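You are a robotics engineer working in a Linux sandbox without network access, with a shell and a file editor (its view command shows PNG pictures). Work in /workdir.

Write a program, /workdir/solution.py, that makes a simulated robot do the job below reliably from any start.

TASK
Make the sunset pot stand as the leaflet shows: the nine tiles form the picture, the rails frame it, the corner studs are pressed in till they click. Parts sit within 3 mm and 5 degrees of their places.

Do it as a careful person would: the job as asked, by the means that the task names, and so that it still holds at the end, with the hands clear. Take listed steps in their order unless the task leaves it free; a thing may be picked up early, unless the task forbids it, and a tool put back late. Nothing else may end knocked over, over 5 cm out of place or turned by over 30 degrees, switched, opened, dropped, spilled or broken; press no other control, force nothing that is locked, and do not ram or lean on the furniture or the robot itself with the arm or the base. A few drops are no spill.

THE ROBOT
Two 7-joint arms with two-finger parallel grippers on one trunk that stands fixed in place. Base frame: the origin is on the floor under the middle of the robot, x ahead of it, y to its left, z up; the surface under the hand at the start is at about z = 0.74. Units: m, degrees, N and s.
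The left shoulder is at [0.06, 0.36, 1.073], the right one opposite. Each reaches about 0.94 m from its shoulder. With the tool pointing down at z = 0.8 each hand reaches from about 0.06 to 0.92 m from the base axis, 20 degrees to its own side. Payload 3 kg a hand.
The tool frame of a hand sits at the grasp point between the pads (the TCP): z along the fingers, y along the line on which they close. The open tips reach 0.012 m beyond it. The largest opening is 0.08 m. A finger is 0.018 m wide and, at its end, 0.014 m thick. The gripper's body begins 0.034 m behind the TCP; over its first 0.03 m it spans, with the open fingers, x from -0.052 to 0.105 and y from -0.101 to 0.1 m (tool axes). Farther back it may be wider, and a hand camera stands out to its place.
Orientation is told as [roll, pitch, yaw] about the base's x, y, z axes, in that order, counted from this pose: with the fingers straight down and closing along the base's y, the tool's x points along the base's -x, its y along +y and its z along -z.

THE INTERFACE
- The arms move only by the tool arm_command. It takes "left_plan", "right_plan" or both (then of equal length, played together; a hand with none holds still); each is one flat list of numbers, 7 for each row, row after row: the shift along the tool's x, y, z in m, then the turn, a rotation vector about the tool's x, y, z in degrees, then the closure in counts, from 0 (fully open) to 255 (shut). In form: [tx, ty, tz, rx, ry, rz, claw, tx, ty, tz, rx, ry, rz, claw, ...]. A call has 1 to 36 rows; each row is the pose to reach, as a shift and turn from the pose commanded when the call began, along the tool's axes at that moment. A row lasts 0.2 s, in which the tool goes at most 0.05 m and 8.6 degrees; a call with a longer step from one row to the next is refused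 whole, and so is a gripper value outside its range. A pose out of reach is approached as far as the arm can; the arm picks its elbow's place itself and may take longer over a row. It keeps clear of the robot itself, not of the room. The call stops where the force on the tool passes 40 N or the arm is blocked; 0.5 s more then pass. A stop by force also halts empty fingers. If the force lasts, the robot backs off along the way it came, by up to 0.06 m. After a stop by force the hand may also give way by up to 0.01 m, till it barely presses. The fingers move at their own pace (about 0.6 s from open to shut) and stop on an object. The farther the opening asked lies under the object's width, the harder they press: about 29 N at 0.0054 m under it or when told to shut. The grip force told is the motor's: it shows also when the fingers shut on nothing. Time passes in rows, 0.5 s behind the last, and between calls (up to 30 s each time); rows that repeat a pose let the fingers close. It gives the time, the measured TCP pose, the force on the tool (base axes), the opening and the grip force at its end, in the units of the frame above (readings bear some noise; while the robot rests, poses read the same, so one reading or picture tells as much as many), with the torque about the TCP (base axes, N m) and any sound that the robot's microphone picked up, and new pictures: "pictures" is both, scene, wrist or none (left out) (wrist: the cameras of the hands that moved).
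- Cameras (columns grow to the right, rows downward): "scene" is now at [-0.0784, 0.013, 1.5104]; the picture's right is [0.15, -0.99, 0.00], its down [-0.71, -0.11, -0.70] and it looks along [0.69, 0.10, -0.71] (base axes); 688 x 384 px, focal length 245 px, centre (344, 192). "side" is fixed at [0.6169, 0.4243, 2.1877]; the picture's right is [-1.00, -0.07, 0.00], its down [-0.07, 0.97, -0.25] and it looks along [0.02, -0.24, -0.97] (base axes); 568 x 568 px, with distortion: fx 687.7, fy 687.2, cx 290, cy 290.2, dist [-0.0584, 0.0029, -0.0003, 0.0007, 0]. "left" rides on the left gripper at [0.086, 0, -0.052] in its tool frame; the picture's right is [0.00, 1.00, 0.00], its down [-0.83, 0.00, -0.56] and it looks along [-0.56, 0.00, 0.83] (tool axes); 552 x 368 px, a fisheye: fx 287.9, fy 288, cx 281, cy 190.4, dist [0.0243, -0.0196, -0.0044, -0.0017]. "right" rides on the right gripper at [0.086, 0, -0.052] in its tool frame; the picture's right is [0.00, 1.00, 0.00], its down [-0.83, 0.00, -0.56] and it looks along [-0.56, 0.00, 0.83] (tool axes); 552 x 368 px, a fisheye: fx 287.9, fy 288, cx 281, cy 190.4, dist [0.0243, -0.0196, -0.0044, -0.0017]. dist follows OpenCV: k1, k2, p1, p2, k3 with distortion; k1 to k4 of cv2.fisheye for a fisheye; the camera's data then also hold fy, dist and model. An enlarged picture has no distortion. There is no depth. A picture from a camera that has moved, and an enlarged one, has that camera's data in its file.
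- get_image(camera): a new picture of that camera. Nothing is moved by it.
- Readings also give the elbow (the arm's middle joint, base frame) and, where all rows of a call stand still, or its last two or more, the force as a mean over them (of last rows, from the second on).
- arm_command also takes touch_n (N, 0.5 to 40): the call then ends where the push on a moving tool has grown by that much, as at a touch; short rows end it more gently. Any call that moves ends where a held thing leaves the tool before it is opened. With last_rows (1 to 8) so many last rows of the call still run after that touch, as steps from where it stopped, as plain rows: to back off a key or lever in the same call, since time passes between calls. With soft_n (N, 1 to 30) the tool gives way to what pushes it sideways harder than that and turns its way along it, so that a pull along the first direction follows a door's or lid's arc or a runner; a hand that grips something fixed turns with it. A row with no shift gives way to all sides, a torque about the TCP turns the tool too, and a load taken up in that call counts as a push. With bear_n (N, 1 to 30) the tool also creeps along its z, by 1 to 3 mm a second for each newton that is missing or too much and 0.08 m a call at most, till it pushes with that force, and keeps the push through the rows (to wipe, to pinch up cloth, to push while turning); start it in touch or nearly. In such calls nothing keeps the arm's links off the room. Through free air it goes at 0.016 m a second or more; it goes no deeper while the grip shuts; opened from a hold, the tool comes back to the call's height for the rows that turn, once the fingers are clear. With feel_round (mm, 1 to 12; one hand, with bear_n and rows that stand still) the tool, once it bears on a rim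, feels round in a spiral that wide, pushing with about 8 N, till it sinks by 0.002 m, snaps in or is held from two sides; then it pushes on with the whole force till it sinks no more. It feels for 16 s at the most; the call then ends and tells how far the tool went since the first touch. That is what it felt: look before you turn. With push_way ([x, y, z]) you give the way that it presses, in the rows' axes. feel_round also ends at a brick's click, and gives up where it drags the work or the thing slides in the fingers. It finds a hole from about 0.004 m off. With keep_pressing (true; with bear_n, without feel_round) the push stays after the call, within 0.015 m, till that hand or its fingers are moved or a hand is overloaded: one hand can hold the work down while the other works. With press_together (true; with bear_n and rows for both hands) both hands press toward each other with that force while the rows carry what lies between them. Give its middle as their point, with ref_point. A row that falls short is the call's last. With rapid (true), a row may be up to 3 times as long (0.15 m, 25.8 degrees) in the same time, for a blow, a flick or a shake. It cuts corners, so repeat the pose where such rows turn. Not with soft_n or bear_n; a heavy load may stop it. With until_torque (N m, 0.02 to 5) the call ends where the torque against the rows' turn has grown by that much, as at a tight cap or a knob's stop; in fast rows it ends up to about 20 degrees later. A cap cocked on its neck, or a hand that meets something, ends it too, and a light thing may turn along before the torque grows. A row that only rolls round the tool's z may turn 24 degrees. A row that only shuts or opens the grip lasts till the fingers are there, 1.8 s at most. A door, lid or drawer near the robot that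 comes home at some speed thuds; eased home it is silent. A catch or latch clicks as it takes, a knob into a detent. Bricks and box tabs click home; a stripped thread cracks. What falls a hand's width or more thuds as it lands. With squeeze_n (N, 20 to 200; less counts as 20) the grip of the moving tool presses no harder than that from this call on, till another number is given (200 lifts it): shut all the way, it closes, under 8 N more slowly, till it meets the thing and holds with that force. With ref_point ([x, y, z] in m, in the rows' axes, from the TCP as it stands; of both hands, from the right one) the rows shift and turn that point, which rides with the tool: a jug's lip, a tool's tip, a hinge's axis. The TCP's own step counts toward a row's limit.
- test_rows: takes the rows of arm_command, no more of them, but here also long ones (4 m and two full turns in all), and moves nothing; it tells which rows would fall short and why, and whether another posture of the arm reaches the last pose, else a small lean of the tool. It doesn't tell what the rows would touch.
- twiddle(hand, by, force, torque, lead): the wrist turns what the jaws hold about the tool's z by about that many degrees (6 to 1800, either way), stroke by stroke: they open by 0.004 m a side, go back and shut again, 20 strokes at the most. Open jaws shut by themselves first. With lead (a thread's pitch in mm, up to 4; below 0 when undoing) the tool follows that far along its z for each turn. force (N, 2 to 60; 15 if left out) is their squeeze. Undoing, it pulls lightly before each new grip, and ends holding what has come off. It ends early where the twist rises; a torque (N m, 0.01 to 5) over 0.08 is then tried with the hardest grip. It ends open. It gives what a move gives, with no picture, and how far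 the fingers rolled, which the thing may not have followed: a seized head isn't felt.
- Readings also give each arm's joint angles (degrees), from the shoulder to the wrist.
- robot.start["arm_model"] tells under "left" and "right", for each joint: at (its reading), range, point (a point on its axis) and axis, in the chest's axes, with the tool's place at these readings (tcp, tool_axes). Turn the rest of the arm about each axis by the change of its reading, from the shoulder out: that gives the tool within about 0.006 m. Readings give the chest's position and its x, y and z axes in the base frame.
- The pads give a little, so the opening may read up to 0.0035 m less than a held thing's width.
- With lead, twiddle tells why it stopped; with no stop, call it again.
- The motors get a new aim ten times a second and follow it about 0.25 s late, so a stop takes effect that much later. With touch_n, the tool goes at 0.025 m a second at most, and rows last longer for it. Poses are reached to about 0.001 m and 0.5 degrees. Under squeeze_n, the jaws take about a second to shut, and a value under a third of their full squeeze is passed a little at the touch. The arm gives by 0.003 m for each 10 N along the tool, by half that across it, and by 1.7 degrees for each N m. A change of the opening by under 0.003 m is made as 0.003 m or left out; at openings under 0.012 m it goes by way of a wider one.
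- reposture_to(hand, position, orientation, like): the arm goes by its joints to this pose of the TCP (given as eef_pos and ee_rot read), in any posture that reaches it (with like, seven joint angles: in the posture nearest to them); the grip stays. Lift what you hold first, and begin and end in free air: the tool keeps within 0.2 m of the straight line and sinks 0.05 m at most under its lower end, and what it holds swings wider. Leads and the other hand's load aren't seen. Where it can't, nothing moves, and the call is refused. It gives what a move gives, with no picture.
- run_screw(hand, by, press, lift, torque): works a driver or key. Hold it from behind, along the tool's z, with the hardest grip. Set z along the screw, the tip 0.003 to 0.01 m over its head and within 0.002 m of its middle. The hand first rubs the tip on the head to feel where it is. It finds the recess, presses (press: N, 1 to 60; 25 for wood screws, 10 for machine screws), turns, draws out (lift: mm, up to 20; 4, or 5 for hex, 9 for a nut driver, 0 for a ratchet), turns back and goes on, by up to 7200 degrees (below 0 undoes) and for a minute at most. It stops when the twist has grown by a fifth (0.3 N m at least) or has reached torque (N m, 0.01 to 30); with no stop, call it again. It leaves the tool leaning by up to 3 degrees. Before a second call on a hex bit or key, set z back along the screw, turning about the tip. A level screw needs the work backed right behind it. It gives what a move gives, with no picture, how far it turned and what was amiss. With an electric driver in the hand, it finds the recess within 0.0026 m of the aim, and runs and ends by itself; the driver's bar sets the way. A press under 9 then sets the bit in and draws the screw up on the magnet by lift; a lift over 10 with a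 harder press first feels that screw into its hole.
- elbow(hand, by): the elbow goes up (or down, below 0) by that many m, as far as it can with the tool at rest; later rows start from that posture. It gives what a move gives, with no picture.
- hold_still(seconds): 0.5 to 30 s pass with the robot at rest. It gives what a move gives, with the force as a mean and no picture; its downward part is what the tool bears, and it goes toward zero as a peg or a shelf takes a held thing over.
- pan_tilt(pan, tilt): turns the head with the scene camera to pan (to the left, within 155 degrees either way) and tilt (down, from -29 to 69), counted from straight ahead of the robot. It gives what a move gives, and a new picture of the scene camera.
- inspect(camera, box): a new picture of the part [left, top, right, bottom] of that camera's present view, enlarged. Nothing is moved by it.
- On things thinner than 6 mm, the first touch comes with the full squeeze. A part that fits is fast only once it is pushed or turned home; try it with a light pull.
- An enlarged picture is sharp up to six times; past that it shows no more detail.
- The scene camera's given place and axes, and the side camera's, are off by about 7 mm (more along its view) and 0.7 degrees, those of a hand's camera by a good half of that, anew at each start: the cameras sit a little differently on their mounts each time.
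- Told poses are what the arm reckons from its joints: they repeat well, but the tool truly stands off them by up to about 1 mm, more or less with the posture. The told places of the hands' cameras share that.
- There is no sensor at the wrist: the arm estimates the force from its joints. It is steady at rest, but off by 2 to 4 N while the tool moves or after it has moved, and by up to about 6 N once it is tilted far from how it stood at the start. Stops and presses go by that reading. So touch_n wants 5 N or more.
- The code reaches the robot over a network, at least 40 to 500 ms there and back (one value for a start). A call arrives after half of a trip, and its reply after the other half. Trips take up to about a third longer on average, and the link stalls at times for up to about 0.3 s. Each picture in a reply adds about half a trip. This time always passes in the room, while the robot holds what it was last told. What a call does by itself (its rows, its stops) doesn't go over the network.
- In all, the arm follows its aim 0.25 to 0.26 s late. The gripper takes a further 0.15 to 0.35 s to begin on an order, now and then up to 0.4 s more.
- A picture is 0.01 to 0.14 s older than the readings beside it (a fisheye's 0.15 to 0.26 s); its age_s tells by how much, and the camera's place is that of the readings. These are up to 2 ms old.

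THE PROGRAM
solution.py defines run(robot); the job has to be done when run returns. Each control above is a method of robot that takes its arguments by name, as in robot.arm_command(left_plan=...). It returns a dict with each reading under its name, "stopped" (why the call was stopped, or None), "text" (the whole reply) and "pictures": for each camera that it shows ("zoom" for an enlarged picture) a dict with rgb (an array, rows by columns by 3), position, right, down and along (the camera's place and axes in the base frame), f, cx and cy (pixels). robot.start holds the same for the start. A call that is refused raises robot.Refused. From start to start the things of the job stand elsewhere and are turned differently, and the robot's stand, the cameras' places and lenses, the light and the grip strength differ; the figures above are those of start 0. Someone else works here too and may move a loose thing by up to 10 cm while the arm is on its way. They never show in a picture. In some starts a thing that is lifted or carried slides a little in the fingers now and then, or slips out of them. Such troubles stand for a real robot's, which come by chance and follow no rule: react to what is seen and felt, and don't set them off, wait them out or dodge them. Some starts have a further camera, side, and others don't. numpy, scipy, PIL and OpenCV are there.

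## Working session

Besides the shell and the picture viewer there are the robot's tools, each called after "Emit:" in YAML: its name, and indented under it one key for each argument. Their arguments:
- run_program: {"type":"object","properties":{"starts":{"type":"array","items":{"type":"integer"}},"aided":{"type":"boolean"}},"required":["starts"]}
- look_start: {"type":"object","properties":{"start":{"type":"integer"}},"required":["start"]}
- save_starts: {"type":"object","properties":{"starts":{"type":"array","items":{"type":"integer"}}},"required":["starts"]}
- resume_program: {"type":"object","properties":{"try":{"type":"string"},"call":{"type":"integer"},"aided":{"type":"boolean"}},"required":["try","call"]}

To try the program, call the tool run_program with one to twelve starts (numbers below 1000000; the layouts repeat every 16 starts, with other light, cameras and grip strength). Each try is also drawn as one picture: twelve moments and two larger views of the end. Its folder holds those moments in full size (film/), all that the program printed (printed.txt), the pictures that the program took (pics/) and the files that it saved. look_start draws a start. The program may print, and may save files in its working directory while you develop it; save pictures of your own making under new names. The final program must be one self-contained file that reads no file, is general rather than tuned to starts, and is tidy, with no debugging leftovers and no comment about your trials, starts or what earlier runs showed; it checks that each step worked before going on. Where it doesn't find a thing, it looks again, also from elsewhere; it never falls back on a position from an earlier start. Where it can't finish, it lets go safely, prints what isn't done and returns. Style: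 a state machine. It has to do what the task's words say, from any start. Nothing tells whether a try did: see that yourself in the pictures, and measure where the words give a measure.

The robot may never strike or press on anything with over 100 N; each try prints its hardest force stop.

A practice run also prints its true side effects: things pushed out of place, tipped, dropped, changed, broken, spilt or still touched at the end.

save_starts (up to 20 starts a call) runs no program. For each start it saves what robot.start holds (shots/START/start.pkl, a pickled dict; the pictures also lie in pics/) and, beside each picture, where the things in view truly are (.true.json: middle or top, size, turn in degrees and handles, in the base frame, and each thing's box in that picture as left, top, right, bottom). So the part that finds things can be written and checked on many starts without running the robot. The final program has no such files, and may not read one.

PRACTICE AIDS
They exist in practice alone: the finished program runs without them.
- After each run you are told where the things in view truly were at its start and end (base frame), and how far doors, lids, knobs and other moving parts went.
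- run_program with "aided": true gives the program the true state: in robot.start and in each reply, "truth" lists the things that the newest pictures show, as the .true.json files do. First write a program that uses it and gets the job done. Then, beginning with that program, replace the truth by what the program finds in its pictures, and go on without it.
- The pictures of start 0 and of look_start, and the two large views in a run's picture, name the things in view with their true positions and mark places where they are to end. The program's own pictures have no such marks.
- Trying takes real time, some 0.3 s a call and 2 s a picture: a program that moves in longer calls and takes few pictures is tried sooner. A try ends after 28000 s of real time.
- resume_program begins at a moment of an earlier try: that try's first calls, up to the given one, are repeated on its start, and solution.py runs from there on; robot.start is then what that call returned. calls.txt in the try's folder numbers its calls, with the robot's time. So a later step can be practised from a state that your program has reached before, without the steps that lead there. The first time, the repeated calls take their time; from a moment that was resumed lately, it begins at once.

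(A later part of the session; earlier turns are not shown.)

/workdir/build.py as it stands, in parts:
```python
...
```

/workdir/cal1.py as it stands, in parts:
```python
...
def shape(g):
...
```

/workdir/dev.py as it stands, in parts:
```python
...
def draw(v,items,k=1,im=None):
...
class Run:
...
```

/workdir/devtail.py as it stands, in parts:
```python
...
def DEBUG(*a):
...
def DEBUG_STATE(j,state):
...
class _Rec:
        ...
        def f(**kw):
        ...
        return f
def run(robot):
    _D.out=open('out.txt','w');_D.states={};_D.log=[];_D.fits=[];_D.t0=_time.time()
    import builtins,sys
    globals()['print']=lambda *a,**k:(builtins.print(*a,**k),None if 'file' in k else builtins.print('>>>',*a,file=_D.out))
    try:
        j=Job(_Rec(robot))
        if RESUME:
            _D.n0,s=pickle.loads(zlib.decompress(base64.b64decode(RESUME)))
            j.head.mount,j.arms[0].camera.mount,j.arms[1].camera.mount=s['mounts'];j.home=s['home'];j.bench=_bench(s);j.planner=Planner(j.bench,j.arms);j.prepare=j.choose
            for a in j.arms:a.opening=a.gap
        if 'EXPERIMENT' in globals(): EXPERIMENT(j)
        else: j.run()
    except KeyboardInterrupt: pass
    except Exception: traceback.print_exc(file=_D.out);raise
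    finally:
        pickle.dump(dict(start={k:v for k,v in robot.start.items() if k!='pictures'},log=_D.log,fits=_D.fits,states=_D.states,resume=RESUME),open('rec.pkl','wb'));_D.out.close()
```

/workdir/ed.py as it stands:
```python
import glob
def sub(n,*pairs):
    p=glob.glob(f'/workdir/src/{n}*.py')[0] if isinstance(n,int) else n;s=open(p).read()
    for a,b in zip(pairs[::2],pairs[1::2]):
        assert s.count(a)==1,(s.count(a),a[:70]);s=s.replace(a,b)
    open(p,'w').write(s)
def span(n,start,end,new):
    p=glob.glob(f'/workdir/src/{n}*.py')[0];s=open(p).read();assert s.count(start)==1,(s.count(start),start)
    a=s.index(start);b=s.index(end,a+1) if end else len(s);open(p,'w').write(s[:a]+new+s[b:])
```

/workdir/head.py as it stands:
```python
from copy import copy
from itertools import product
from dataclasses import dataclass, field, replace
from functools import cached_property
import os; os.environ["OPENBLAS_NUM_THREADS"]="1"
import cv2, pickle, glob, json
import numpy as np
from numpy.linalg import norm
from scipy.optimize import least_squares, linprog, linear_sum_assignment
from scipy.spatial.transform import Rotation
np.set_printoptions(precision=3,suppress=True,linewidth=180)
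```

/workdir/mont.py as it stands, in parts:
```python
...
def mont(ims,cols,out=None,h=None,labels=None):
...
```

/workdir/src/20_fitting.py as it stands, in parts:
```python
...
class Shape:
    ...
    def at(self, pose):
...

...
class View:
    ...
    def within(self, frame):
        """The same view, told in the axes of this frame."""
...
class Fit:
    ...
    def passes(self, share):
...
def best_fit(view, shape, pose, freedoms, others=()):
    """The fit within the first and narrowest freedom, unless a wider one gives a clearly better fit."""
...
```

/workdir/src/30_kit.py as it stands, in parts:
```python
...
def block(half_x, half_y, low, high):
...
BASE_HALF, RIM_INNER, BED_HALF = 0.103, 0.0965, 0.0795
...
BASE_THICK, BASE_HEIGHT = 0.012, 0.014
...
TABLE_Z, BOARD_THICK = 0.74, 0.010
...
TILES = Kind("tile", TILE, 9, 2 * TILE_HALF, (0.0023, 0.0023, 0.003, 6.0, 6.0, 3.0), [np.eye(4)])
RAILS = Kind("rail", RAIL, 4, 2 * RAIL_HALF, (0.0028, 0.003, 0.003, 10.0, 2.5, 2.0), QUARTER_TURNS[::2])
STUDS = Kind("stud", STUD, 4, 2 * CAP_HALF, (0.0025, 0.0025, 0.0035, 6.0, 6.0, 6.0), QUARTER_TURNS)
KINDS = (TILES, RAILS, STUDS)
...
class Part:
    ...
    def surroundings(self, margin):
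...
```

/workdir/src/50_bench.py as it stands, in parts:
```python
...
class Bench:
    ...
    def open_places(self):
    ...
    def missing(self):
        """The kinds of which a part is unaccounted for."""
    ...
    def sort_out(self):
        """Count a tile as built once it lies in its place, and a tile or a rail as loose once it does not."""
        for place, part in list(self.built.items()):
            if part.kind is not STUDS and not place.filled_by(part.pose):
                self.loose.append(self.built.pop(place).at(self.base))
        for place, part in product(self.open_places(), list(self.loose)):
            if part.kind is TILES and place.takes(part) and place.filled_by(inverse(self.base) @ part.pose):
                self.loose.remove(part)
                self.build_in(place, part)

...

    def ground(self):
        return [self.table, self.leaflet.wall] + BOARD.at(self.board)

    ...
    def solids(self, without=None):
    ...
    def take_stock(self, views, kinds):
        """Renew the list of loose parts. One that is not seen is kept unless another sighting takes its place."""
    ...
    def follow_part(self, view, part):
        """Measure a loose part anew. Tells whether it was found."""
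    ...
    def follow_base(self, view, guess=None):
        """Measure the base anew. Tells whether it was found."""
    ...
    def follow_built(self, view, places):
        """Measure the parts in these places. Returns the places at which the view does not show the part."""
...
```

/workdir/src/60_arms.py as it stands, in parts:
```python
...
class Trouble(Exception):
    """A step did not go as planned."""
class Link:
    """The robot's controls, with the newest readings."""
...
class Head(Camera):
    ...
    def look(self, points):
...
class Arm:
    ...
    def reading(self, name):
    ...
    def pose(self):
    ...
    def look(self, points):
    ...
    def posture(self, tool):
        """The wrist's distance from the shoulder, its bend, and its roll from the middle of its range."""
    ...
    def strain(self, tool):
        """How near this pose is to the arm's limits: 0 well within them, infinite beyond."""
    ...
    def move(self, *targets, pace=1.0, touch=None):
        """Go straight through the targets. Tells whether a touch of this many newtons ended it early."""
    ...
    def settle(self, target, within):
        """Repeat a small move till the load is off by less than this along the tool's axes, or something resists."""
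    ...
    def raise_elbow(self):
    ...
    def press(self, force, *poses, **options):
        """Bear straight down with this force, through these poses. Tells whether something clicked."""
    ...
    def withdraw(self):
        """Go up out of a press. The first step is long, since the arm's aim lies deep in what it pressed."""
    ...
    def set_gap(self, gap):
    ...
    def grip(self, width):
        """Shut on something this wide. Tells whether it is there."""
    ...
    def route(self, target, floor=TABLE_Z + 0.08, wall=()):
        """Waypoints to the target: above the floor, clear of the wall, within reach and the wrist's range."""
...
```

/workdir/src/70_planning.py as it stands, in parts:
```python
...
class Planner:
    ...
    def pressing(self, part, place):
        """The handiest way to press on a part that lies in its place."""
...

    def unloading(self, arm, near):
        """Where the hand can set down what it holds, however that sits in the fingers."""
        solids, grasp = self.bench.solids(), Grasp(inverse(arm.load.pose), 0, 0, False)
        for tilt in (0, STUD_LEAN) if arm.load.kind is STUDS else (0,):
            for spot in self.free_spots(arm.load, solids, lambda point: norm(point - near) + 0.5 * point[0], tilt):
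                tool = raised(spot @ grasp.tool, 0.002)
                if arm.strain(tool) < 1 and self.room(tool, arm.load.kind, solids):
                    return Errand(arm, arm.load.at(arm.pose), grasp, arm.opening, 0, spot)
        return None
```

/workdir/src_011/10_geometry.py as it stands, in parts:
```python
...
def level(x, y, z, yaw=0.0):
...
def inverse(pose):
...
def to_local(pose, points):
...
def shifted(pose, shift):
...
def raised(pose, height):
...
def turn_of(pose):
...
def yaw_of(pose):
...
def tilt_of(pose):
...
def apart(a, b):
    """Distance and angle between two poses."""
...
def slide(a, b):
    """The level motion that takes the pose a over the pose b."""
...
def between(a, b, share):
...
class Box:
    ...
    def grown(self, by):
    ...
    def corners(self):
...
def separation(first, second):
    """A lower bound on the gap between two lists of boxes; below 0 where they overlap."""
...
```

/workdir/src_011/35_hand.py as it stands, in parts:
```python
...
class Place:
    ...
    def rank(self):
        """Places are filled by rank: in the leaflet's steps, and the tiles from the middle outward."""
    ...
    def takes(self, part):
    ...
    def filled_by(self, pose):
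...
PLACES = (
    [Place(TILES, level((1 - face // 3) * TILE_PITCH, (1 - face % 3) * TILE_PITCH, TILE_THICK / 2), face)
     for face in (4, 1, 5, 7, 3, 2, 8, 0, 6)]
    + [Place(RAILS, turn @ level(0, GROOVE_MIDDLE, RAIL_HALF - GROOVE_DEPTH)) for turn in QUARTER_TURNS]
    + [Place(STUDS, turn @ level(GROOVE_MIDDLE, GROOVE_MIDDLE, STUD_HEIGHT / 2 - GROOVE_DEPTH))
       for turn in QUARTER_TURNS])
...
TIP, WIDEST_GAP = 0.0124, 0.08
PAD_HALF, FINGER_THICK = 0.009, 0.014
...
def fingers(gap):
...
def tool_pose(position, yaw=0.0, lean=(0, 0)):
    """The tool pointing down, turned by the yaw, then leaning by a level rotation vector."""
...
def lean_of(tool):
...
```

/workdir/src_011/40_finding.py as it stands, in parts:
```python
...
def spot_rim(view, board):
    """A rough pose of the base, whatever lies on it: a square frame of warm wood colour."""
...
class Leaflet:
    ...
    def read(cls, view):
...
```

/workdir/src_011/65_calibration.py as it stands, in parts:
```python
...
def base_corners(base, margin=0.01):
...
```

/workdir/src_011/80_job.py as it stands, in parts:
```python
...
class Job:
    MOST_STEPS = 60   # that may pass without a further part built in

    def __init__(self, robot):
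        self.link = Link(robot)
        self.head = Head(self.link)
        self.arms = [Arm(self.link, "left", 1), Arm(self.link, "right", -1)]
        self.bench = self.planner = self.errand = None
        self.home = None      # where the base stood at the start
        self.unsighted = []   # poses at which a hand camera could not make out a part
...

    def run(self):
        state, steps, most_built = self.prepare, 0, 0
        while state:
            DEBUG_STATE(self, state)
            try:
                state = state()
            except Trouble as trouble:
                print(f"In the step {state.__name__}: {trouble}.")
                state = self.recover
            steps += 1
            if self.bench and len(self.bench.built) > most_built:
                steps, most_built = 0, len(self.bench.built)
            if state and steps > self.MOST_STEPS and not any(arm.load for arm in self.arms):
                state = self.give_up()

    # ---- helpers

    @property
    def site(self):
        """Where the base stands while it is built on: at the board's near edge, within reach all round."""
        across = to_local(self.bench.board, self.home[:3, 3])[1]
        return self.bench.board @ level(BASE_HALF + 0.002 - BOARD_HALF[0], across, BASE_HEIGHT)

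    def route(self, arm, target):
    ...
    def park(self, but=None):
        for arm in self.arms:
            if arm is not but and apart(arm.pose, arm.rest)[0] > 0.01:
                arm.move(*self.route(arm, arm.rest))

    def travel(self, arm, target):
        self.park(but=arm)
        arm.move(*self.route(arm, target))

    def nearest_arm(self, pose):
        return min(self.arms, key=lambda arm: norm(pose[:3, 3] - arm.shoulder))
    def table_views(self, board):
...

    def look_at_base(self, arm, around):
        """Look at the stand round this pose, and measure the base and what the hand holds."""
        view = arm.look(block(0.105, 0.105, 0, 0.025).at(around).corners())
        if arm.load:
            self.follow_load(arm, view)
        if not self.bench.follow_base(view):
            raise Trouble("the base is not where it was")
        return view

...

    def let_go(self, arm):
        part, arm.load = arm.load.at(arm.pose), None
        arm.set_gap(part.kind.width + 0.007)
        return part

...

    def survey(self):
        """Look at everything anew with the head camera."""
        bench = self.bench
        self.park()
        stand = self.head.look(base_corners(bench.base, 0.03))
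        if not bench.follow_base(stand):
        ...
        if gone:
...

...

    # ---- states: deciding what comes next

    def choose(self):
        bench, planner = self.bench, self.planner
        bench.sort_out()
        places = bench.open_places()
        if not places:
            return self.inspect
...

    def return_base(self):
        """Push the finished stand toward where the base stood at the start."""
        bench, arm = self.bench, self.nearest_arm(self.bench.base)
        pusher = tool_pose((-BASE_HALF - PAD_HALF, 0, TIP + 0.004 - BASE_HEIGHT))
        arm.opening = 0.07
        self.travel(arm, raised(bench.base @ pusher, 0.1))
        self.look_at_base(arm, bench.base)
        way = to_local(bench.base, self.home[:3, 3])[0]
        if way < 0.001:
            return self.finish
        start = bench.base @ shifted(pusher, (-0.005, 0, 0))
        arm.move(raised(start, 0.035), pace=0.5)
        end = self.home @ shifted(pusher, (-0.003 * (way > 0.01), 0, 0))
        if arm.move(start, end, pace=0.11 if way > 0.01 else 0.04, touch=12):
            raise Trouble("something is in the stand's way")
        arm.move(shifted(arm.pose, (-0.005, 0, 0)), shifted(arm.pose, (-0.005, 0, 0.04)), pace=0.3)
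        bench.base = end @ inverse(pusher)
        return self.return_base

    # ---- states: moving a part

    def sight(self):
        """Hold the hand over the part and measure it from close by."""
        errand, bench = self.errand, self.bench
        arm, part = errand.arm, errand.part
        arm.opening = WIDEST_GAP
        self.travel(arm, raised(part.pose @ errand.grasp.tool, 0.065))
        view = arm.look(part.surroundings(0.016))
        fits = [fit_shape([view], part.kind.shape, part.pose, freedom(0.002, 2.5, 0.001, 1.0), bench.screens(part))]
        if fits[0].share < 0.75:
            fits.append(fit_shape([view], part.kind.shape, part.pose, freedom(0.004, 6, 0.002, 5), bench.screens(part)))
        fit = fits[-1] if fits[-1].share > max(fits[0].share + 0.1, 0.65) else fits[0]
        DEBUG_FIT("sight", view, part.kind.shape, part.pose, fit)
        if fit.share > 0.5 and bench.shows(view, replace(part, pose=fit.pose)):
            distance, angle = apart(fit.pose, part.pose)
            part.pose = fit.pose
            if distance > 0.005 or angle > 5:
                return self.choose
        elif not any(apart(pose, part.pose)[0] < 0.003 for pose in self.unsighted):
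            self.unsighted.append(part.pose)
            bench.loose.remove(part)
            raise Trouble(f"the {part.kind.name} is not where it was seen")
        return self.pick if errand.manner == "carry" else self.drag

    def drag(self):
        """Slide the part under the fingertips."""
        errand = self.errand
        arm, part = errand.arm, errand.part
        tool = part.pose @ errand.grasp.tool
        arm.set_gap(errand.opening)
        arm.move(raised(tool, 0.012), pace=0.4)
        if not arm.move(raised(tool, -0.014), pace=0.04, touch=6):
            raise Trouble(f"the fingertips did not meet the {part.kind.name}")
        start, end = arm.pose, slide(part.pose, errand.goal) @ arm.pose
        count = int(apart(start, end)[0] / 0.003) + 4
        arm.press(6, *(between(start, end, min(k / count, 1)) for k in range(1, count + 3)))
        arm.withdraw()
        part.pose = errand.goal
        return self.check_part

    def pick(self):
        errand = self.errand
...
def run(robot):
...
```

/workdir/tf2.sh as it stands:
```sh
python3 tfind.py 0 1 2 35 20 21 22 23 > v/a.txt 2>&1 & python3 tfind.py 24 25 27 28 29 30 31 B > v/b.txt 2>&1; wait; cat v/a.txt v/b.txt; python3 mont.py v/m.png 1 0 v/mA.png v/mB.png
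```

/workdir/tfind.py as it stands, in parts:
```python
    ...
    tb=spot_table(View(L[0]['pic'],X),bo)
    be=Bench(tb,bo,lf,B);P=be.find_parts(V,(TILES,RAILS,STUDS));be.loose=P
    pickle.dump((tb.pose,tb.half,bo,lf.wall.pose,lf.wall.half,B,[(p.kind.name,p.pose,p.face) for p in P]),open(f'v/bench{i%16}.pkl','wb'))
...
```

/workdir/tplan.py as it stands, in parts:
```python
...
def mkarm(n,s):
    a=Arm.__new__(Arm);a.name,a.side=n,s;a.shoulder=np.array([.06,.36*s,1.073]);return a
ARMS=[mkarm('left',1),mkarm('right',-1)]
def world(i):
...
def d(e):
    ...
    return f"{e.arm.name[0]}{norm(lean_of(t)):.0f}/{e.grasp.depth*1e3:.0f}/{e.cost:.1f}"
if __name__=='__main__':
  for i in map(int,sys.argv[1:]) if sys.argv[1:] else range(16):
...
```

```bash
cd /workdir && python3 - <<'E'
from ed import *
span(80,'    def run(self):','    # ---- helpers','''    def run(self):
        state, steps, most_built = self.prepare, 0, 0
        while state:
            DEBUG_STATE(self, state)
            try:
                state = state()
            except Trouble as trouble:
                print(f"In the step {state.__name__}: {trouble}.")
                state = self.recover
            steps += 1
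            if self.bench and len(self.bench.built) > most_built:
                steps, most_built = 0, len(self.bench.built)
            if state and steps > self.MOST_STEPS:
                state = self.give_up

''')
sub(80,'MOST_STEPS = 60 ','MOST_STEPS = 90 ',
'''                arm.move(*self.route(arm, arm.rest))

    def travel(self, arm, target):
        self.park(but=arm)
''','''                arm.move(*self.route(arm, arm.rest))
                if arm.swivel > 0.06:
                    arm.raise_elbow()

    def travel(self, arm, target):
        self.park(but=arm if arm.load or arm.swivel < 0.1 else None)
''')
span(80,'    def look_at_base(self','    def let_go(self','''    def hover(self, point, turn, height):
        """Bring the nearer hand, open, over the point or as near to that as it reaches."""
        arm = self.nearest_arm(level(*point))
        tool = level(*point, turn * arm.side) @ tool_pose((0.05 - 0.65 * height, 0, height))
        while arm.strain(tool) > 0.5 and tool[0, 3] > 0.45:
            tool = shifted(tool, (-0.02, 0, 0))
        arm.opening = WIDEST_GAP
        self.travel(arm, tool)
        return arm

    def look_at_base(self, arm, around):
        """Look at the stand round this pose, and measure the base."""
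        view = arm.look(block(0.105, 0.105, 0, 0.025).at(around).corners())
        if arm.load:
            view.blockers += [box.grown(0.001) for box in arm.load.at(arm.pose).boxes]
        if not self.bench.follow_base(view):
            raise Trouble("the base is not where it was")
        return view

    def look_at_load(self, arm):
        """Measure how the part sits in the fingers."""
        load, play = arm.load, np.diag([0.0015, 0.0003, 0.0015, 0.4, 2.0, 0.4])
        view = arm.look(load.at(arm.pose).surroundings(0.012)).within(arm.pose)
        fit = best_fit(view, load.kind.shape, load.pose, (play / 3, play, play * (4, 1, 3, 1, 5, 1)))
        if not fit.passes(0.45):
            raise Trouble(f"the {load.kind.name} is not to be made out in the fingers")
        load.pose = fit.pose

    def confirm(self, places):
        """Look at these places from other sides. A part that no view shows in its place counts as loose."""
        bench = self.bench
        for place in (place for place in places if place.kind is not STUDS):
            seat = bench.base @ place.pose
            for turn in (-20, -110):
                view = self.look_at_base(self.hover(seat[:3, 3], turn, 0.1), seat)
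                if not bench.follow_built(view, [place]):
                    break
            else:
                del bench.built[place]
                bench.take_stock([view], [place.kind])

''')
span(80,'    def survey(self):','    # ---- states: deciding','''    def look_at_stand(self):
        """With the hands out of the way, measure the base. Returns the places at which the part is not to be seen."""
        bench = self.bench
        self.park()
        view = self.head.look(base_corners(bench.base, 0.03))
        if not bench.follow_base(view):
            rough = spot_rim(self.head.look(base_corners(bench.base, 0.16)), bench.board)
            view = self.head.look(base_corners(rough, 0.03))
            if not bench.follow_base(view, rough):
                raise Trouble("the base is not to be seen")
        return bench.follow_built(view, bench.built)

    def survey(self):
        """Look at everything anew with the head camera."""
        bench, unseen = self.bench, self.look_at_stand()
        kinds = [kind for kind in KINDS if any(place.kind is kind for place in bench.open_places())]
        bench.take_stock(self.table_views(bench.board), kinds)
        on_top = [box for part in bench.loose for box in part.boxes]
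        self.confirm(place for place in unseen if separation(bench.built[place].at(bench.base).boxes, on_top) > 0.02)
        return self.search if bench.missing() else self.choose

    def search(self):
        """Look for missing parts with the hand cameras, from another side each time."""
        bench = self.bench
        turn = (0, -70, 40, -130)[self.searches % 4]
        self.searches += 1
        for y, x in product((0.05, -0.15, -0.35, 0.25, 0.45), (-0.11, 0.11)):
            field = bench.board @ level(x, y, 0)
            arm = self.hover(field[:3, 3], turn, 0.2)
            bench.take_stock([arm.look(block(0.14, 0.17, 0, 0).at(field).corners())], bench.missing())
            if not bench.missing():
                break
        return self.choose

''')
sub(80,'''        bench.sort_out()
        places = bench.open_places()
''','''        bench.sort_out()
        self.errand, places = None, bench.open_places()
''')
span(80,'    def return_base(self):','    # ---- states: moving a part','''    def return_base(self):
        """Push the finished stand to where the base stood at the start; a long push stops short of that."""
        bench, arm = self.bench, self.nearest_arm(self.bench.base)
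        pusher = tool_pose((-BASE_HALF - PAD_HALF, 0, TIP + 0.004 - BASE_HEIGHT))
        arm.opening = 0.07
        self.travel(arm, raised(bench.base @ pusher, 0.1))
        self.look_at_base(arm, bench.base)
        way = to_local(bench.base, self.home[:3, 3])[0]
        DEBUG("way", to_local(bench.base, self.home[:3, 3]) * 1000, yaw_of(bench.base) - yaw_of(self.home))
        if way < 0.001:
            return self.finish
        start = bench.base @ shifted(pusher, (-0.005, 0, 0))
        end = self.home @ shifted(pusher, (-0.012 * (way > 0.02), 0, 0))
        arm.move(raised(start, 0.035), pace=0.5)
        if arm.move(start, end, pace=0.11 if way > 0.02 else 0.05, touch=12):
            raise Trouble("something is in the stand's way")
        bench.base = end @ inverse(pusher)
        arm.move(shifted(arm.pose, (-0.005, 0, 0)), shifted(arm.pose, (-0.005, 0, 0.04)), pace=0.2)
        return self.return_base

''')
span(80,'    def sight(self):','def run(robot)','''    def sight(self):
        """Hold the hand over the part and measure it from close by."""
        errand, bench = self.errand, self.bench
        arm, part, expected = errand.arm, errand.part, errand.part.pose
        arm.opening = WIDEST_GAP
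        self.travel(arm, raised(errand.tool, 0.065))
        if not bench.follow_part(arm.look(part.surroundings(0.016)), part):
            if not any(apart(pose, part.pose)[0] < 0.003 for pose in self.unsighted):
                self.unsighted.append(part.pose)
                bench.loose.remove(part)
                raise Trouble(f"the {part.kind.name} is not where it was seen")
        if np.greater(apart(part.pose, expected), (0.005, 5)).any() or part in bench.placed_tiles():
            return self.choose
        return {"carry": self.pick, "drag": self.drag, "press": self.press_home}[errand.manner]

    def touch_top(self):
        """Lay the fingertips on the part. Returns how much higher than expected its top is."""
        arm, tool = self.errand.arm, self.errand.tool
        arm.set_gap(self.errand.opening)
        arm.move(raised(tool, 0.008), pace=0.3)
        if not arm.move(raised(tool, -0.012), pace=0.03, touch=6):
            raise Trouble(f"the fingertips did not meet the {self.errand.part.kind.name}")
        return arm.pose[2, 3] - tool[2, 3]

    def drag(self):
        """Slide the part under the fingertips."""
        errand, arm = self.errand, self.errand.arm
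        self.touch_top()
        start, end = arm.pose, slide(errand.part.pose, errand.goal) @ arm.pose
        count = int(max(np.divide(apart(start, end), (0.003, 2)))) + 4
        arm.press(6, *(between(start, end, min(k / count, 1)) for k in range(1, count + 3)))
        arm.withdraw()
        errand.part.pose = errand.goal
        return self.check_part

    def pick(self):
        errand = self.errand
        arm, part, tool = errand.arm, errand.part, errand.tool
        arm.opening = errand.opening
        arm.move(raised(tool, 0.025), pace=0.4)
        self.bench.loose.remove(part)
        if arm.move(tool, pace=0.08, touch=7) and apart(arm.pose, tool)[0] > 0.002:
            raise Trouble(f"the fingers met something beside the {part.kind.name}")
        arm.settle(tool, (0.0015, 0.0015, 0.0005 if errand.grasp.depth < 0.005 else 0.001))
        if not arm.grip(part.kind.width):
            raise Trouble(f"the fingers missed the {part.kind.name}")
        arm.load = replace(part, pose=inverse(errand.grasp.tool))
        arm.move(raised(tool, 0.008), raised(tool, 0.03), pace=0.25)
        self.look_at_load(arm)
        if errand.grasp.depth - (arm.load.pose - inverse(errand.grasp.tool))[2, 3] < 0.0025:
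            print(f"The {part.kind.name} has slid toward the fingertips, and is put back.")
            errand.goal, errand.place = part.pose, None
        return self.fit_in if errand.place else self.set_down

    def set_down(self):
        errand, arm = self.errand, self.errand.arm
        self.travel(arm, raised(errand.goal @ inverse(arm.load.pose), 0.03))
        self.look_at_load(arm)
        tool = errand.goal @ inverse(arm.load.pose)
        arm.move(raised(tool, 0.02), pace=0.3)
        arm.move(tool, pace=0.06, touch=7)
        errand.part = self.let_go(arm)
        arm.move(raised(arm.pose, 0.03), pace=0.25)
        return self.check_part

    def fit_in(self):
        """Bring the part to its place from just outside, so that it cannot land on a neighbour."""
        errand, bench = self.errand, self.bench
        arm, place, kind = errand.arm, errand.place, errand.part.kind
        seat = place.seat(inverse(bench.base) @ errand.goal)

        def tool(out, up):
            return bench.base @ shifted(seat, place.outward * out + (0, 0, up)) @ inverse(arm.load.pose)

        def feel_along(*steps):
            if arm.move(*(tool(*step) for step in steps), pace=0.04, touch=7):
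                raise Trouble(f"{place} met something on its way in")

        self.travel(arm, tool(0 if kind is TILES else -0.025, 0.04))
        self.look_at_base(arm, bench.base @ seat)
        out = bench.room_outside(place)
        arm.move(tool(out, 0.03), tool(out, 0.017 if kind is TILES else 0.023), pace=0.3)
        self.look_at_load(arm)
        drop = self.planner.drop(tool(0, 0), kind, bench.solids(), slack=0.002)
        if drop is None or arm.posture(tool(0, 0))[0] > arm.FULL_STRETCH:
            raise Trouble(f"the {kind.name} sits badly in the fingers")
        if kind is TILES:
            feel_along((out, 0.014), (out, drop + 0.002), (0, drop + 0.0008))
            arm.settle(tool(0, drop + 0.0005), (0.0006, 0.0006, 0.0008))
        elif kind is RAILS:
            feel_along((out, 0.019), (out, 0.0065), (-0.0004, 0.0065), (0, 0.0058))
            arm.settle(tool(0, 0.0058), (0.0008, 0.0005, 0.0012))
            arm.move(tool(0, drop), pace=0.02)
        else:
            feel_along((out, 0.019), (out, 0.011), (-0.0002, 0.007), (-0.0002, 0.0058))
            arm.settle(tool(-0.0002, 0.0058), (0.0005, 0.0005, 0.0012))
            arm.move(tool(-0.0002, 0.001), pace=0.02, touch=6)
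            if arm.pose[2, 3] > tool(0, 0.0032)[2, 3]:
                arm.press(10, feel_round=2)
        DEBUG("off", (arm.pose[:3, 3] - tool(0, drop)[:3, 3]) * 1000, turn_of(arm.pose @ inverse(tool(0, drop))), arm.reading("force"), drop)
        part = self.let_go(arm)
        arm.withdraw()
        part.pose = bench.base @ seat
        if kind is TILES:
            bench.build_in(place, part)
            return self.check_stand
        self.errand = self.planner.pressing(part, place)
        return self.press_home if self.errand else self.choose

    def press_home(self):
        """Press a rail down into the groove, or a stud till it clicks, and feel how high it stands."""
        errand, bench = self.errand, self.bench
        arm, place, part = errand.arm, errand.place, errand.part
        part.pose = bench.base @ place.seat(inverse(bench.base) @ part.pose)
        arm.opening = errand.opening
        self.travel(arm, raised(errand.tool, 0.025))
        proud, clicked = self.touch_top(), self.link.clicked
        DEBUG("proud", proud * 1000, norm(lean_of(errand.tool)))
        if proud > (0.0032 if part.kind is STUDS else 0.0013):
            clicked |= arm.press(10, feel_round=3)
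        if part.kind is STUDS:
            clicked = clicked or arm.press(30) or arm.press(30, *[arm.pose] * 10)
        proud = arm.pose[2, 3] - errand.tool[2, 3]
        DEBUG("proud", proud * 1000)
        arm.withdraw()
        if not clicked and abs(proud) > (0.0007 if part.kind is STUDS else 0.0013):
            raise Trouble(f"{place} stands {1000 * proud:.1f} mm higher than it should")
        bench.build_in(place, part)
        return self.check_stand

    # ---- states: checking

    def check_part(self):
        """See where a part that was dragged or set down has come to lie."""
        arm, part = self.errand.arm, self.errand.part
        arm.opening = WIDEST_GAP
        arm.move(raised(arm.pose, 0.035), pace=0.3)
        if self.errand.place:
            self.look_at_base(arm, part.pose)
        if not self.bench.follow_part(arm.look(part.surroundings(0.02)), part):
            raise Trouble(f"the {part.kind.name} is not where it was put")
        return self.choose

    def check_stand(self):
        """See that the part lies in its place, and that the tiles next to it have stayed in theirs."""
        arm, place, bench = self.errand.arm, self.errand.place, self.bench
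        arm.opening = WIDEST_GAP
        arm.move(raised(arm.pose, bench.base[2, 3] + 0.1 - arm.pose[2, 3]), pace=0.6)
        view = self.look_at_base(arm, bench.base @ place.pose)
        self.confirm(bench.follow_built(view, [place]))
        return self.survey if bench.missing() else self.choose

    def inspect(self):
        """Check the whole stand before it is pushed out of easy reach."""
        self.confirm(self.look_at_stand())
        self.bench.sort_out()
        return self.choose if self.bench.open_places() else self.return_base

    def finish(self):
        self.look_at_stand()
        DEBUG("FINAL", (self.bench.base[:3, 3] - self.home[:3, 3]) * 1000, yaw_of(self.bench.base) - yaw_of(self.home))
        worst = max(apart(place.pose, part.pose)[0] for place, part in self.bench.built.items())
        print(f"The pot stand is built; its parts are seen within {1000 * worst:.1f} mm of their places.")
        return None

    # ---- states: when something goes wrong

    def recover(self):
        """Get the hands free and clear, setting down what they hold."""
        if not self.bench:
            return self.prepare
        failed, self.errand = self.errand, None
        if failed:
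            self.planner.failures.append((failed.manner, failed.tool))
        for arm in self.arms:
            if arm.load:
                arm.move(raised(arm.pose, 0.02), pace=0.2)
                self.errand = self.planner.unloading(arm)
                if self.errand:
                    return self.set_down
            self.free_hand(arm)
        return self.survey

    def free_hand(self, arm):
        """Lower what the hand holds onto whatever is under it, and take the hand up."""
        if arm.load:
            arm.move(raised(arm.pose, self.bench.board_z - BOARD_THICK - arm.pose[2, 3]), pace=0.06, touch=6)
            self.let_go(arm)
        if arm.pose[2, 3] < TABLE_Z + 0.08:
            arm.set_gap(min(arm.gap + 0.006, WIDEST_GAP))
            arm.withdraw()

    def give_up(self):
        for arm in self.arms:
            with suppress(Trouble):
                self.free_hand(arm)
        with suppress(Trouble):
            self.park()
        left = self.bench.open_places() if self.bench else PLACES
        print("Not done:", ", ".join(map(str, left)) or "pushing the stand back to where the base stood")
        return None


''')
sub(80,'''        arm.set_gap(part.kind.width + 0.007)
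''','''        self.bench.loose.append(part)
        arm.set_gap(part.kind.width + 0.007)
''')
sub(70,'def unloading(self, arm, near):','def unloading(self, arm):','norm(point - near) + 0.5 * point[0]','norm(point - arm.pose[:3, 3]) + 0.5 * point[0]')
span(50,'        for place, part in product(self.open_places(), list(self.loose)):','    def ground(self):','''        for part, place in self.placed_tiles().items():
            self.build_in(place, part)

    def placed_tiles(self):
        return {part: place for place, part in product(self.open_places(), self.loose)
                if part.kind is TILES and place.takes(part) and place.filled_by(inverse(self.base) @ part.pose)}

    def build_in(self, place, part):
        self.loose.remove(part)
        self.built[place] = replace(part, pose=place.seat(inverse(self.base) @ part.pose))

    def room_outside(self, place):
        """From how far outside its place a part can be brought in."""
        outer = [box for other, part in self.built.items() if other.rank[0] > place.rank[0] for box in part.boxes]
        return 0.0035 if separation(place.kind.shape.at(place.pose), outer) > 0.004 else 0.0

''')
print(open('src/00_head.py').read())
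E
```

```text
"""Builds the sunset pot stand: nine tiles, four rails and four corner studs on their base."""

from copy import copy
from dataclasses import dataclass, replace
from functools import cached_property
from itertools import product

import cv2
import numpy as np
from numpy.linalg import norm
from scipy.optimize import least_squares, linprog
from scipy.spatial.transform import Rotation
```

```bash
cd /workdir && python3 - <<'E'
from ed import *
sub('src/00_head.py','from copy import copy\n','from contextlib import suppress\nfrom copy import copy\n')
open('head.py','a').write('\nfrom contextlib import suppress\n')
sub(80,'"""See that the part lies in its place, and that the tiles next to it have stayed in theirs."""','"""See that the part lies in its place."""')
sub('tfind.py','P=be.find_parts(V,(TILES,RAILS,STUDS));be.loose=P','be.take_stock(V,KINDS);P=be.loose')
s=open('tplan.py').read()
s=s[:s.index("if __name__")]+'''
def plan(be,verbose=False):
    j=Job.__new__(Job);j.bench=be;j.arms=ARMS;j.planner=Planner(be,ARMS);j.home=be.base.copy();out=[];worst=0
    for k in range(45):
        t=time.time()
        try: st=j.choose()
        except Trouble as e: out.append('FAIL '+str(e)+str([(p.middle,round(tilt_of(p.pose))) for p in be.loose if p.kind is be.open_places()[0].kind]));break
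        worst=max(worst,time.time()-t)
        if st==j.inspect: break
        if st==j.fetch_base: be.base=j.site;continue
        e=j.errand
        if e.place: e.part.pose=e.goal;be.build_in(e.place,e.part)
        if not e.place or e.cost>3.3: out.append(e.part.kind.name[0]+{'carry':':','drag':'~'}.get(e.manner,'*')+d(e)+'>'*(not e.place))
        if verbose: print(e.manner,e.part.kind.name,e.part.middle,d(e),e.place or e.goal[:3,3])
        e.part.pose=e.goal
    else: out.append('LOOP')
    return f'{worst:.0f}s '+' '.join(out)
if __name__=='__main__':
  for i in map(int,sys.argv[1:]) if sys.argv[1:] else range(16):
    t0=time.time();o=plan(world(i));print(i,f'{time.time()-t0:.0f}s',o,flush=True)
'''
s=s.replace("a.shoulder=np.array([.06,.36*s,1.073]);return a","a.shoulder=np.array([.06,.36*s,1.073])\n    a.link=Link.__new__(Link);a.link.readings={n+'_eef_pos':[.42,.48*s,1],n+'_ee_rot':[0,0,0]};return a")
open('tplan.py','w').write(s)
E
bash tf2.sh; python3 tplan.py 0 1 2 3 4 5 6 7 > v/a.txt 2>&1 & python3 tplan.py 8 9 10 11 12 13 14 15 > v/b.txt 2>&1; wait; cat v/a.txt v/b.txt
```

```text
0 [9, 4, 4] [1.59, 0.71, 0.93] 1.1mm 15s []
1 [9, 4, 3] [1.59, 0.71, 1.05] 1.2mm 16s ['corner stud[0.552, -0.1] e110 y-39 t-72']
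2 [9, 4, 4] [1.58, 0.7, 0.86] 0.9mm 18s []
35 [9, 4, 4] [1.56, 0.72, 0.92] 0.7mm 17s []
20 [9, 4, 4] [1.65, 0.7, 0.91] 0.8mm 16s []
21 [9, 4, 4] [1.58, 0.77, 0.97] 0.5mm 16s []
22 [9, 4, 4] [1.6, 0.71, 0.99] 0.4mm 14s []
23 [9, 4, 4] [1.59, 0.68, 0.95] 1.0mm 14s []
24 [9, 4, 4] [1.53, 0.66, 0.94] 1.2mm 16s []
25 [9, 4, 4] [1.62, 0.69, 0.92] 1.3mm 15s []
27 [9, 4, 4] [1.53, 0.62, 0.92] 1.0mm 14s []
28 [9, 4, 4] [1.57, 0.61, 0.81] 0.6mm 18s []
29 [9, 4, 4] [1.66, 0.73, 0.99] 0.7mm 16s []
30 [9, 4, 4] [1.55, 0.63, 0.95] 1.8mm 17s []
31 [9, 4, 4] [1.62, 0.75, 0.96] 1.0mm 17s []
0 12s 2s s:l0/13/0.0> r:r0/13/0.0> t:l0/8/0.1> t:l24/8/2.0> r:r0/13/3.0> s:r48/13/1.8>
1 22s 15s s:r0/13/0.0> r:l0/13/0.0> t:l12/4/3.5 t:l24/8/3.5> r:r0/13/1.9>
2 7s 2s s:r0/13/0.0> s:r0/13/0.1> t~l32/0/2.2>
3 22s 14s s:l0/13/0.0> t:l0/8/0.1> t:l12/4/3.4 t~l32/0/2.9> r:r0/13/2.9> s:r36/13/4.0>
4 10s 3s t:r0/8/0.1> r:l0/4/0.7> t~l20/0/2.4> r:r0/13/1.9>
5 14s 6s s:r0/13/0.1> r:r0/13/0.1> t:l0/8/0.0> t:l0/8/0.0> t~l32/0/3.5> t:l12/4/4.0
6 12s 2s r:r12/13/0.2> t:l24/8/2.2> t:l0/8/0.0> t:r0/8/0.2> t:l0/8/0.1> s:l0/13/0.1>
7 10s 2s t:l0/8/0.0> t:l0/8/0.2> t~l32/0/3.4> r:r0/13/2.5> r:r0/13/3.3>
8 12s 3s t:l0/8/0.1> s:l48/13/2.0> t~l32/0/3.0> t~l32/0/2.5> r:r0/13/2.9>
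9 11s 3s t:l0/8/0.0> t:l5/8/0.3> s:r0/13/0.0> t:l0/4/3.5 t~l32/0/3.0> r:r0/13/4.0> s:l48/13/2.1>
10 8s 3s t:l0/8/0.1> t:r15/8/0.1> t:l0/8/0.1> FAIL no way is open to fit the middle tile[(array([0.802, 0.358, 0.755]), 0), (array([0.607, 0.245, 0.755]), 0), (array([0.885, 0.175, 0.755]), 0), (array([ 0.65 , -0.139,  0.755]), 0), (array([0.869, 0.403, 0.754]), 15), (array([0.713, 0.23 , 0.755]), 0), (array([0.661, 0.34 , 0.755]), 0), (array([0.745, 0.299, 0.755]), 0), (array([0.734, 0.413, 0.752]), 13)]
11 8s 3s s:l0/13/0.2> t:r0/8/0.1> t:r0/8/0.1> t:r0/4/3.7 FAIL no way is open to fit the far rail[(array([ 0.928, -0.287,  0.748]), 90)]
12 27s 15s t:l0/8/0.1> t:l12/8/2.8> t~l20/0/2.4> r:r0/13/2.9>
13 10s 4s r:r0/13/0.0> t:l0/8/0.0> r:r0/13/2.1>
14 7s 2s s:l0/13/0.0> t:l0/8/0.1> r:r0/13/3.9>
15 14s 4s s:r0/13/0.0> s:l0/13/0.1> t:l0/8/0.1> t~l32/0/3.8> t:l24/8/1.3> t:l24/8/1.4> r:r12/13/2.1>
```

```bash
cd /workdir && python3 build.py stop "sum('recover' in l for l in open('out.txt'))>7"
```

```text
2127 lines
```

Emit:
run_program:
  starts: [0,20,23,33]

```text
start 0: the program ran to its end; ended at 162 s after 89 calls; force stops 0; side effects: trivet rail0 is still touched; picture: runs/012_start0/film.png
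truly, at the start (base frame, m): gull tile middle [0.751, 0.475, 0.751], turned 60.0 degrees; cloud tile middle [0.61, 0.337, 0.755], turned 31.0 degrees; flock tile middle [0.854, 0.205, 0.755], turned -35.0 degrees; shore tile middle [0.599, 0.459, 0.753], turned 146.0 degrees; sail tile middle [0.9, 0.333, 0.755], turned -139.0 degrees; sun tile middle [0.682, 0.237, 0.755], turned 103.0 degrees; bow tile middle [0.84, 0.462, 0.752], turned -4.0 degrees; stern tile middle [0.587, 0.176, 0.755], turned 12.0 degrees; wave tile middle [0.806, 0.294, 0.755], turned -19.0 degrees; frame rail middle [0.583, -0.104, 0.758], turned 87.0 degrees; frame rail middle [0.773, -0.135, 0.758], turned 28.0 degrees; frame rail middle [0.795, -0.214, 0.758], turned 0.0 degrees; frame rail middle [0.795, -0.266, 0.758], turned 0.0 degrees; corner stud middle [0.599, -0.319, 0.763], turned 96.0 degrees; corner stud middle [0.789, -0.392, 0.751], turned 173.0 degrees; corner stud middle [0.735, -0.347, 0.763], turned 97.0 degrees
truly, at the end (base frame, m): gull tile middle [0.751, 0.475, 0.751], turned 60.0 degrees; cloud tile middle [0.61, 0.337, 0.755], turned 31.0 degrees; flock tile middle [0.854, 0.205, 0.755], turned -35.0 degrees; shore tile middle [0.599, 0.459, 0.753], turned 146.0 degrees; sail tile middle [0.9, 0.333, 0.755], turned -139.0 degrees; sun tile middle [0.682, 0.237, 0.755], turned 103.0 degrees; bow tile middle [0.84, 0.462, 0.752], turned -4.0 degrees; stern tile middle [0.587, 0.176, 0.755], turned 12.0 degrees; wave tile middle [0.806, 0.294, 0.755], turned -19.0 degrees; frame rail middle [0.593, -0.106, 0.789], turned 90.0 degrees; frame rail middle [0.773, -0.135, 0.758], turned 28.0 degrees; frame rail middle [0.795, -0.214, 0.758], turned 0.0 degrees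; frame rail middle [0.795, -0.266, 0.758], turned 0.0 degrees; corner stud middle [0.599, -0.319, 0.763], turned 96.0 degrees; corner stud middle [0.789, -0.392, 0.751], turned 173.0 degrees; corner stud middle [0.735, -0.347, 0.763], turned 98.0 degrees
In the step pick: the rail is not to be made out in the fingers.
In the step set_down: the rail is not to be made out in the fingers.
In the step set_down: the rail is not to be made out in the fingers.
In the step set_down: the rail is not to be made out in the fingers.
In the step set_down: the rail is not to be made out in the fingers.
In the step set_down: the rail is not to be made out in the fingers.
In the step set_down: the rail is not to be made out in the fingers.
In the step set_down: the rail is not to be made out in the fingers.

start 20: the program ran to its end; ended at 1044 s after 516 calls; force stops 0; side effects: none; picture: runs/012_start20/film.png
truly, at the start (base frame, m): gull tile middle [0.911, 0.467, 0.755], turned 55.0 degrees; cloud tile middle [0.802, 0.454, 0.755], turned 91.0 degrees; flock tile middle [0.878, 0.382, 0.755], turned -66.0 degrees; shore tile middle [0.668, 0.411, 0.755], turned -121.0 degrees; sail tile middle [0.655, 0.528, 0.751], turned -30.0 degrees; sun tile middle [0.748, 0.317, 0.755], turned 75.0 degrees; bow tile middle [0.675, 0.277, 0.755], turned 87.0 degrees; stern tile middle [0.609, 0.093, 0.755], turned 76.0 degrees; wave tile middle [0.592, 0.324, 0.755], turned -130.0 degrees; frame rail middle [0.57, -0.074, 0.748], turned 91.0 degrees; frame rail middle [0.795, -0.112, 0.758], turned 0.0 degrees; frame rail middle [0.795, -0.164, 0.758], turned 0.0 degrees; frame rail middle [0.805, -0.221, 0.758], turned -171.0 degrees; corner stud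 middle [0.819, -0.313, 0.753], turned -113.0 degrees; corner stud middle [0.591, -0.193, 0.763], turned 148.0 degrees; corner stud middle [0.657, -0.106, 0.763], turned -77.0 degrees
truly, at the end (base frame, m): gull tile middle [0.841, 0.154, 0.769], turned -89.0 degrees; cloud tile middle [0.842, 0.101, 0.769], turned -90.0 degrees; flock tile middle [0.841, 0.048, 0.769], turned -90.0 degrees; shore tile middle [0.788, 0.154, 0.769], turned -89.0 degrees; sail tile middle [0.79, 0.101, 0.769], turned -90.0 degrees; sun tile middle [0.789, 0.049, 0.769], turned -90.0 degrees; bow tile middle [0.736, 0.153, 0.769], turned -89.0 degrees; stern tile middle [0.737, 0.1, 0.769], turned -90.0 degrees; wave tile middle [0.737, 0.048, 0.769], turned -90.0 degrees; frame rail middle [0.788, 0.189, 0.768], turned 1.0 degrees; frame rail middle [0.878, 0.102, 0.768], turned 90.0 degrees; frame rail middle [0.789, 0.014, 0.768], turned 0.0 degrees; frame rail middle [0.702, 0.1, 0.768], turned -90.0 degrees; corner stud middle [0.702, 0.189, 0.773], turned -89.0 degrees; corner stud middle [0.878, 0.19, 0.773], turned -180.0 degrees; corner stud middle [0.879, 0.014, 0.773], turned -89.0 degrees
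In the step fit_in: the tile left the fingers.
The pot stand is built; its parts are seen within 1.7 mm of their places.

start 23: the program ran to its end; ended at 917 s after 497 calls; force stops 0; side effects: trivet corner3 is still touched; picture: runs/012_start23/film.png
truly, at the start (base frame, m): gull tile middle [0.937, 0.438, 0.751], turned -20.0 degrees; cloud tile middle [0.602, 0.357, 0.755], turned -46.0 degrees; flock tile middle [0.818, 0.438, 0.755], turned -2.0 degrees; shore tile middle [0.814, 0.518, 0.751], turned 103.0 degrees; sail tile middle [0.883, 0.355, 0.755], turned 23.0 degrees; sun tile middle [0.629, 0.146, 0.755], turned -154.0 degrees; bow tile middle [0.608, 0.517, 0.751], turned 3.0 degrees; stern tile middle [0.693, 0.253, 0.755], turned -139.0 degrees; wave tile middle [0.748, 0.352, 0.755], turned 2.0 degrees; frame rail middle [0.795, -0.06, 0.758], turned 0.0 degrees; frame rail middle [0.668, -0.268, 0.758], turned -2.0 degrees; frame rail middle [0.795, -0.164, 0.758], turned 0.0 degrees; frame rail middle [0.795, -0.216, 0.758], turned 0.0 degrees; corner stud middle [0.683, -0.055, 0.763], turned -18.0 degrees; corner stud middle [0.725, -0.319, 0.753], turned -50.0 degrees; corner stud middle [0.873, -0.265, 0.763], turned 34.0 degrees
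truly, at the end (base frame, m): gull tile middle [0.739, 0.154, 0.769], turned -91.0 degrees; cloud tile middle [0.739, 0.1, 0.769], turned -90.0 degrees; flock tile middle [0.739, 0.048, 0.769], turned -90.0 degrees; shore tile middle [0.686, 0.153, 0.769], turned -90.0 degrees; sail tile middle [0.686, 0.1, 0.769], turned -90.0 degrees; sun tile middle [0.686, 0.048, 0.769], turned -90.0 degrees; bow tile middle [0.633, 0.154, 0.769], turned -90.0 degrees; stern tile middle [0.634, 0.101, 0.769], turned -90.0 degrees; wave tile middle [0.633, 0.049, 0.769], turned -90.0 degrees; frame rail middle [0.687, 0.189, 0.768], turned 0.0 degrees; frame rail middle [0.598, 0.103, 0.768], turned -90.0 degrees; frame rail middle [0.774, 0.101, 0.768], turned 90.0 degrees; frame rail middle [0.686, 0.013, 0.768], turned 0.0 degrees; corner stud middle [0.774, 0.188, 0.773], turned -1.0 degrees; corner stud middle [0.598, -0.033, 0.763], turned -90.0 degrees; corner stud middle [0.873, -0.265, 0.763], turned 34.0 degrees
In the step pick: the tile left the fingers.
In the step pick: the rail is not to be made out in the fingers.
In the step check_part: the rail is not where it was put.
In the step pick: the stud is not to be made out in the fingers.
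In the step fit_in: the stud is not to be made out in the fingers.
In the step sight: the stud is not where it was seen.
In the step pick: the stud is not to be made out in the fingers.
In the step set_down: the stud is not to be made out in the fingers.

start 33: the program ran to its end; ended at 1056 s after 583 calls; force stops 0; side effects: none; picture: runs/012_start33/film.png
truly, at the start (base frame, m): gull tile middle [0.876, 0.521, 0.755], turned -9.0 degrees; cloud tile middle [0.776, 0.581, 0.75], turned -119.0 degrees; flock tile middle [0.84, 0.315, 0.755], turned -88.0 degrees; shore tile middle [0.782, 0.431, 0.755], turned 172.0 degrees; sail tile middle [0.639, 0.562, 0.752], turned 74.0 degrees; sun tile middle [0.664, 0.472, 0.755], turned 80.0 degrees; bow tile middle [0.694, 0.392, 0.755], turned 102.0 degrees; stern tile middle [0.626, 0.307, 0.755], turned -104.0 degrees; wave tile middle [0.906, 0.399, 0.755], turned -1.0 degrees; frame rail middle [0.61, 0.169, 0.758], turned -91.0 degrees; frame rail middle [0.795, -0.062, 0.758], turned 0.0 degrees; frame rail middle [0.795, -0.114, 0.758], turned 0.0 degrees; frame rail middle [0.795, -0.166, 0.758], turned 0.0 degrees; corner stud middle [0.552, -0.1, 0.751], turned 174.0 degrees; corner stud middle [0.601, 0.058, 0.763], turned 117.0 degrees; corner stud middle [0.6, -0.001, 0.763], turned 45.0 degrees
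truly, at the end (base frame, m): gull tile middle [0.739, 0.202, 0.769], turned -91.0 degrees; cloud tile middle [0.739, 0.148, 0.769], turned -91.0 degrees; flock tile middle [0.738, 0.096, 0.769], turned -91.0 degrees; shore tile middle [0.687, 0.201, 0.769], turned -91.0 degrees; sail tile middle [0.683, 0.148, 0.769], turned -91.0 degrees; sun tile middle [0.685, 0.096, 0.769], turned -91.0 degrees; bow tile middle [0.634, 0.202, 0.769], turned -91.0 degrees; stern tile middle [0.631, 0.15, 0.769], turned -91.0 degrees; wave tile middle [0.631, 0.097, 0.769], turned -90.0 degrees; frame rail middle [0.688, 0.238, 0.768], turned 179.0 degrees; frame rail middle [0.684, 0.061, 0.768], turned -1.0 degrees; frame rail middle [0.774, 0.147, 0.768], turned 89.0 degrees; frame rail middle [0.597, 0.151, 0.768], turned 89.0 degrees; corner stud middle [0.773, 0.06, 0.773], turned 89.0 degrees; corner stud middle [0.599, 0.238, 0.773], turned 179.0 degrees; corner stud middle [0.775, 0.236, 0.773], turned 89.0 degrees
In the step press_home: the near rail stands -1.8 mm higher than it should.
In the step fit_in: the base is not where it was.
In the step check_part: the base is not where it was.
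In the step pick: the fingers met something beside the tile.
In the step pick: the fingers met something beside the rail.
In the step sight: the tile is not where it was seen.
In the step sight: the tile is not where it was seen.
In the step pick: the fingers missed the tile.
```

```bash
cd /workdir; cat > bad.py <<'E'
"""bad.py RUN... : show fits just before troubles"""
from dev import *
import sys,re
ims=[];lb=[]
for s in sys.argv[1:]:
    r=Run(s);L=open(r.D+'/out.txt').read().splitlines();last=None;seen=0
    for i,l in enumerate(L):
        if l.startswith('>>> In') and ('not' in l):
            m=re.search(r'#(\d+)',L[i-1])
            if m and l!=last:
                n=int(m.group(1));f=r.fits[n];print(s,L[i-1].strip()[:120]);last=l
                ims.append(cv2.resize(draw(r.view(n),[(globals()[f['shape']],f['fit'])]),(320,320),interpolation=cv2.INTER_AREA));lb.append(f"{s[9:]} #{n} {f['tag']}")
mont(ims[:15],5,'v/m.png',labels=lb[:15])
E
python3 bad.py 012_start0 012_start23 012_start33
```

```text
012_start0 look_at_load #5 d [-0.14 -0.01  0.2 ] r [-0.    0.12  0.24] s 0.89 w 0.00 m 0.72 n 73
012_start0 look_at_load #6 d [-0.14 -0.02  0.2 ] r [0.   0.08 0.22] s 0.86 w 0.12 m 0.67 n 73
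012_start23 look_at_load #69 d [ 0.65  0.01 -0.44] r [ 0.02  0.02 -0.07] s 0.80 w 0.25 m 0.65 n 90
012_start23 part #87 d [ 0.38  0.09 -0.38] r [ 0.59 -0.43  0.01] s 0.83 w 0.29 m 0.53 n 112
012_start23 look_at_load #123 d [-0.52  0.04  0.95] r [-0.02  0.46 -0.04] s 0.80 w 0.22 m 0.55 n 61
012_start23 look_at_load #129 d [ 0.42  0.02 -0.43] r [-0.05 -0.07  0.05] s 0.79 w 0.22 m 0.53 n 61
012_start23 part #132 d [ 0.88 -1.28  1.69] r [1.63 0.12 4.03] s 0.36 w 0.24 m 0.28 n 94
012_start23 look_at_load #149 d [17.19  0.29  0.29] r [-0.46 -8.52  0.48] s 0.41 w 0.15 m 0.22 n 75
012_start23 look_at_load #150 d [-0.35  0.08 -0.32] r [0.   0.87 0.05] s 0.31 w 0.22 m 0.19 n 61
012_start33 base #95 d [-1.   -1.13 -0.47] r [ 0.    0.   -0.89] s 0.76 w 0.39 m 0.56 n 132
012_start33 base #159 d [-0.21  1.04  0.07] r [0.   0.   0.21] s 0.55 w 0.00 m 0.37 n 62
012_start33 part #197 d [ 0.21  5.08 -0.64] r [-0.73  0.26 -1.07] s 0.35 w 0.24 m 0.27 n 110
```

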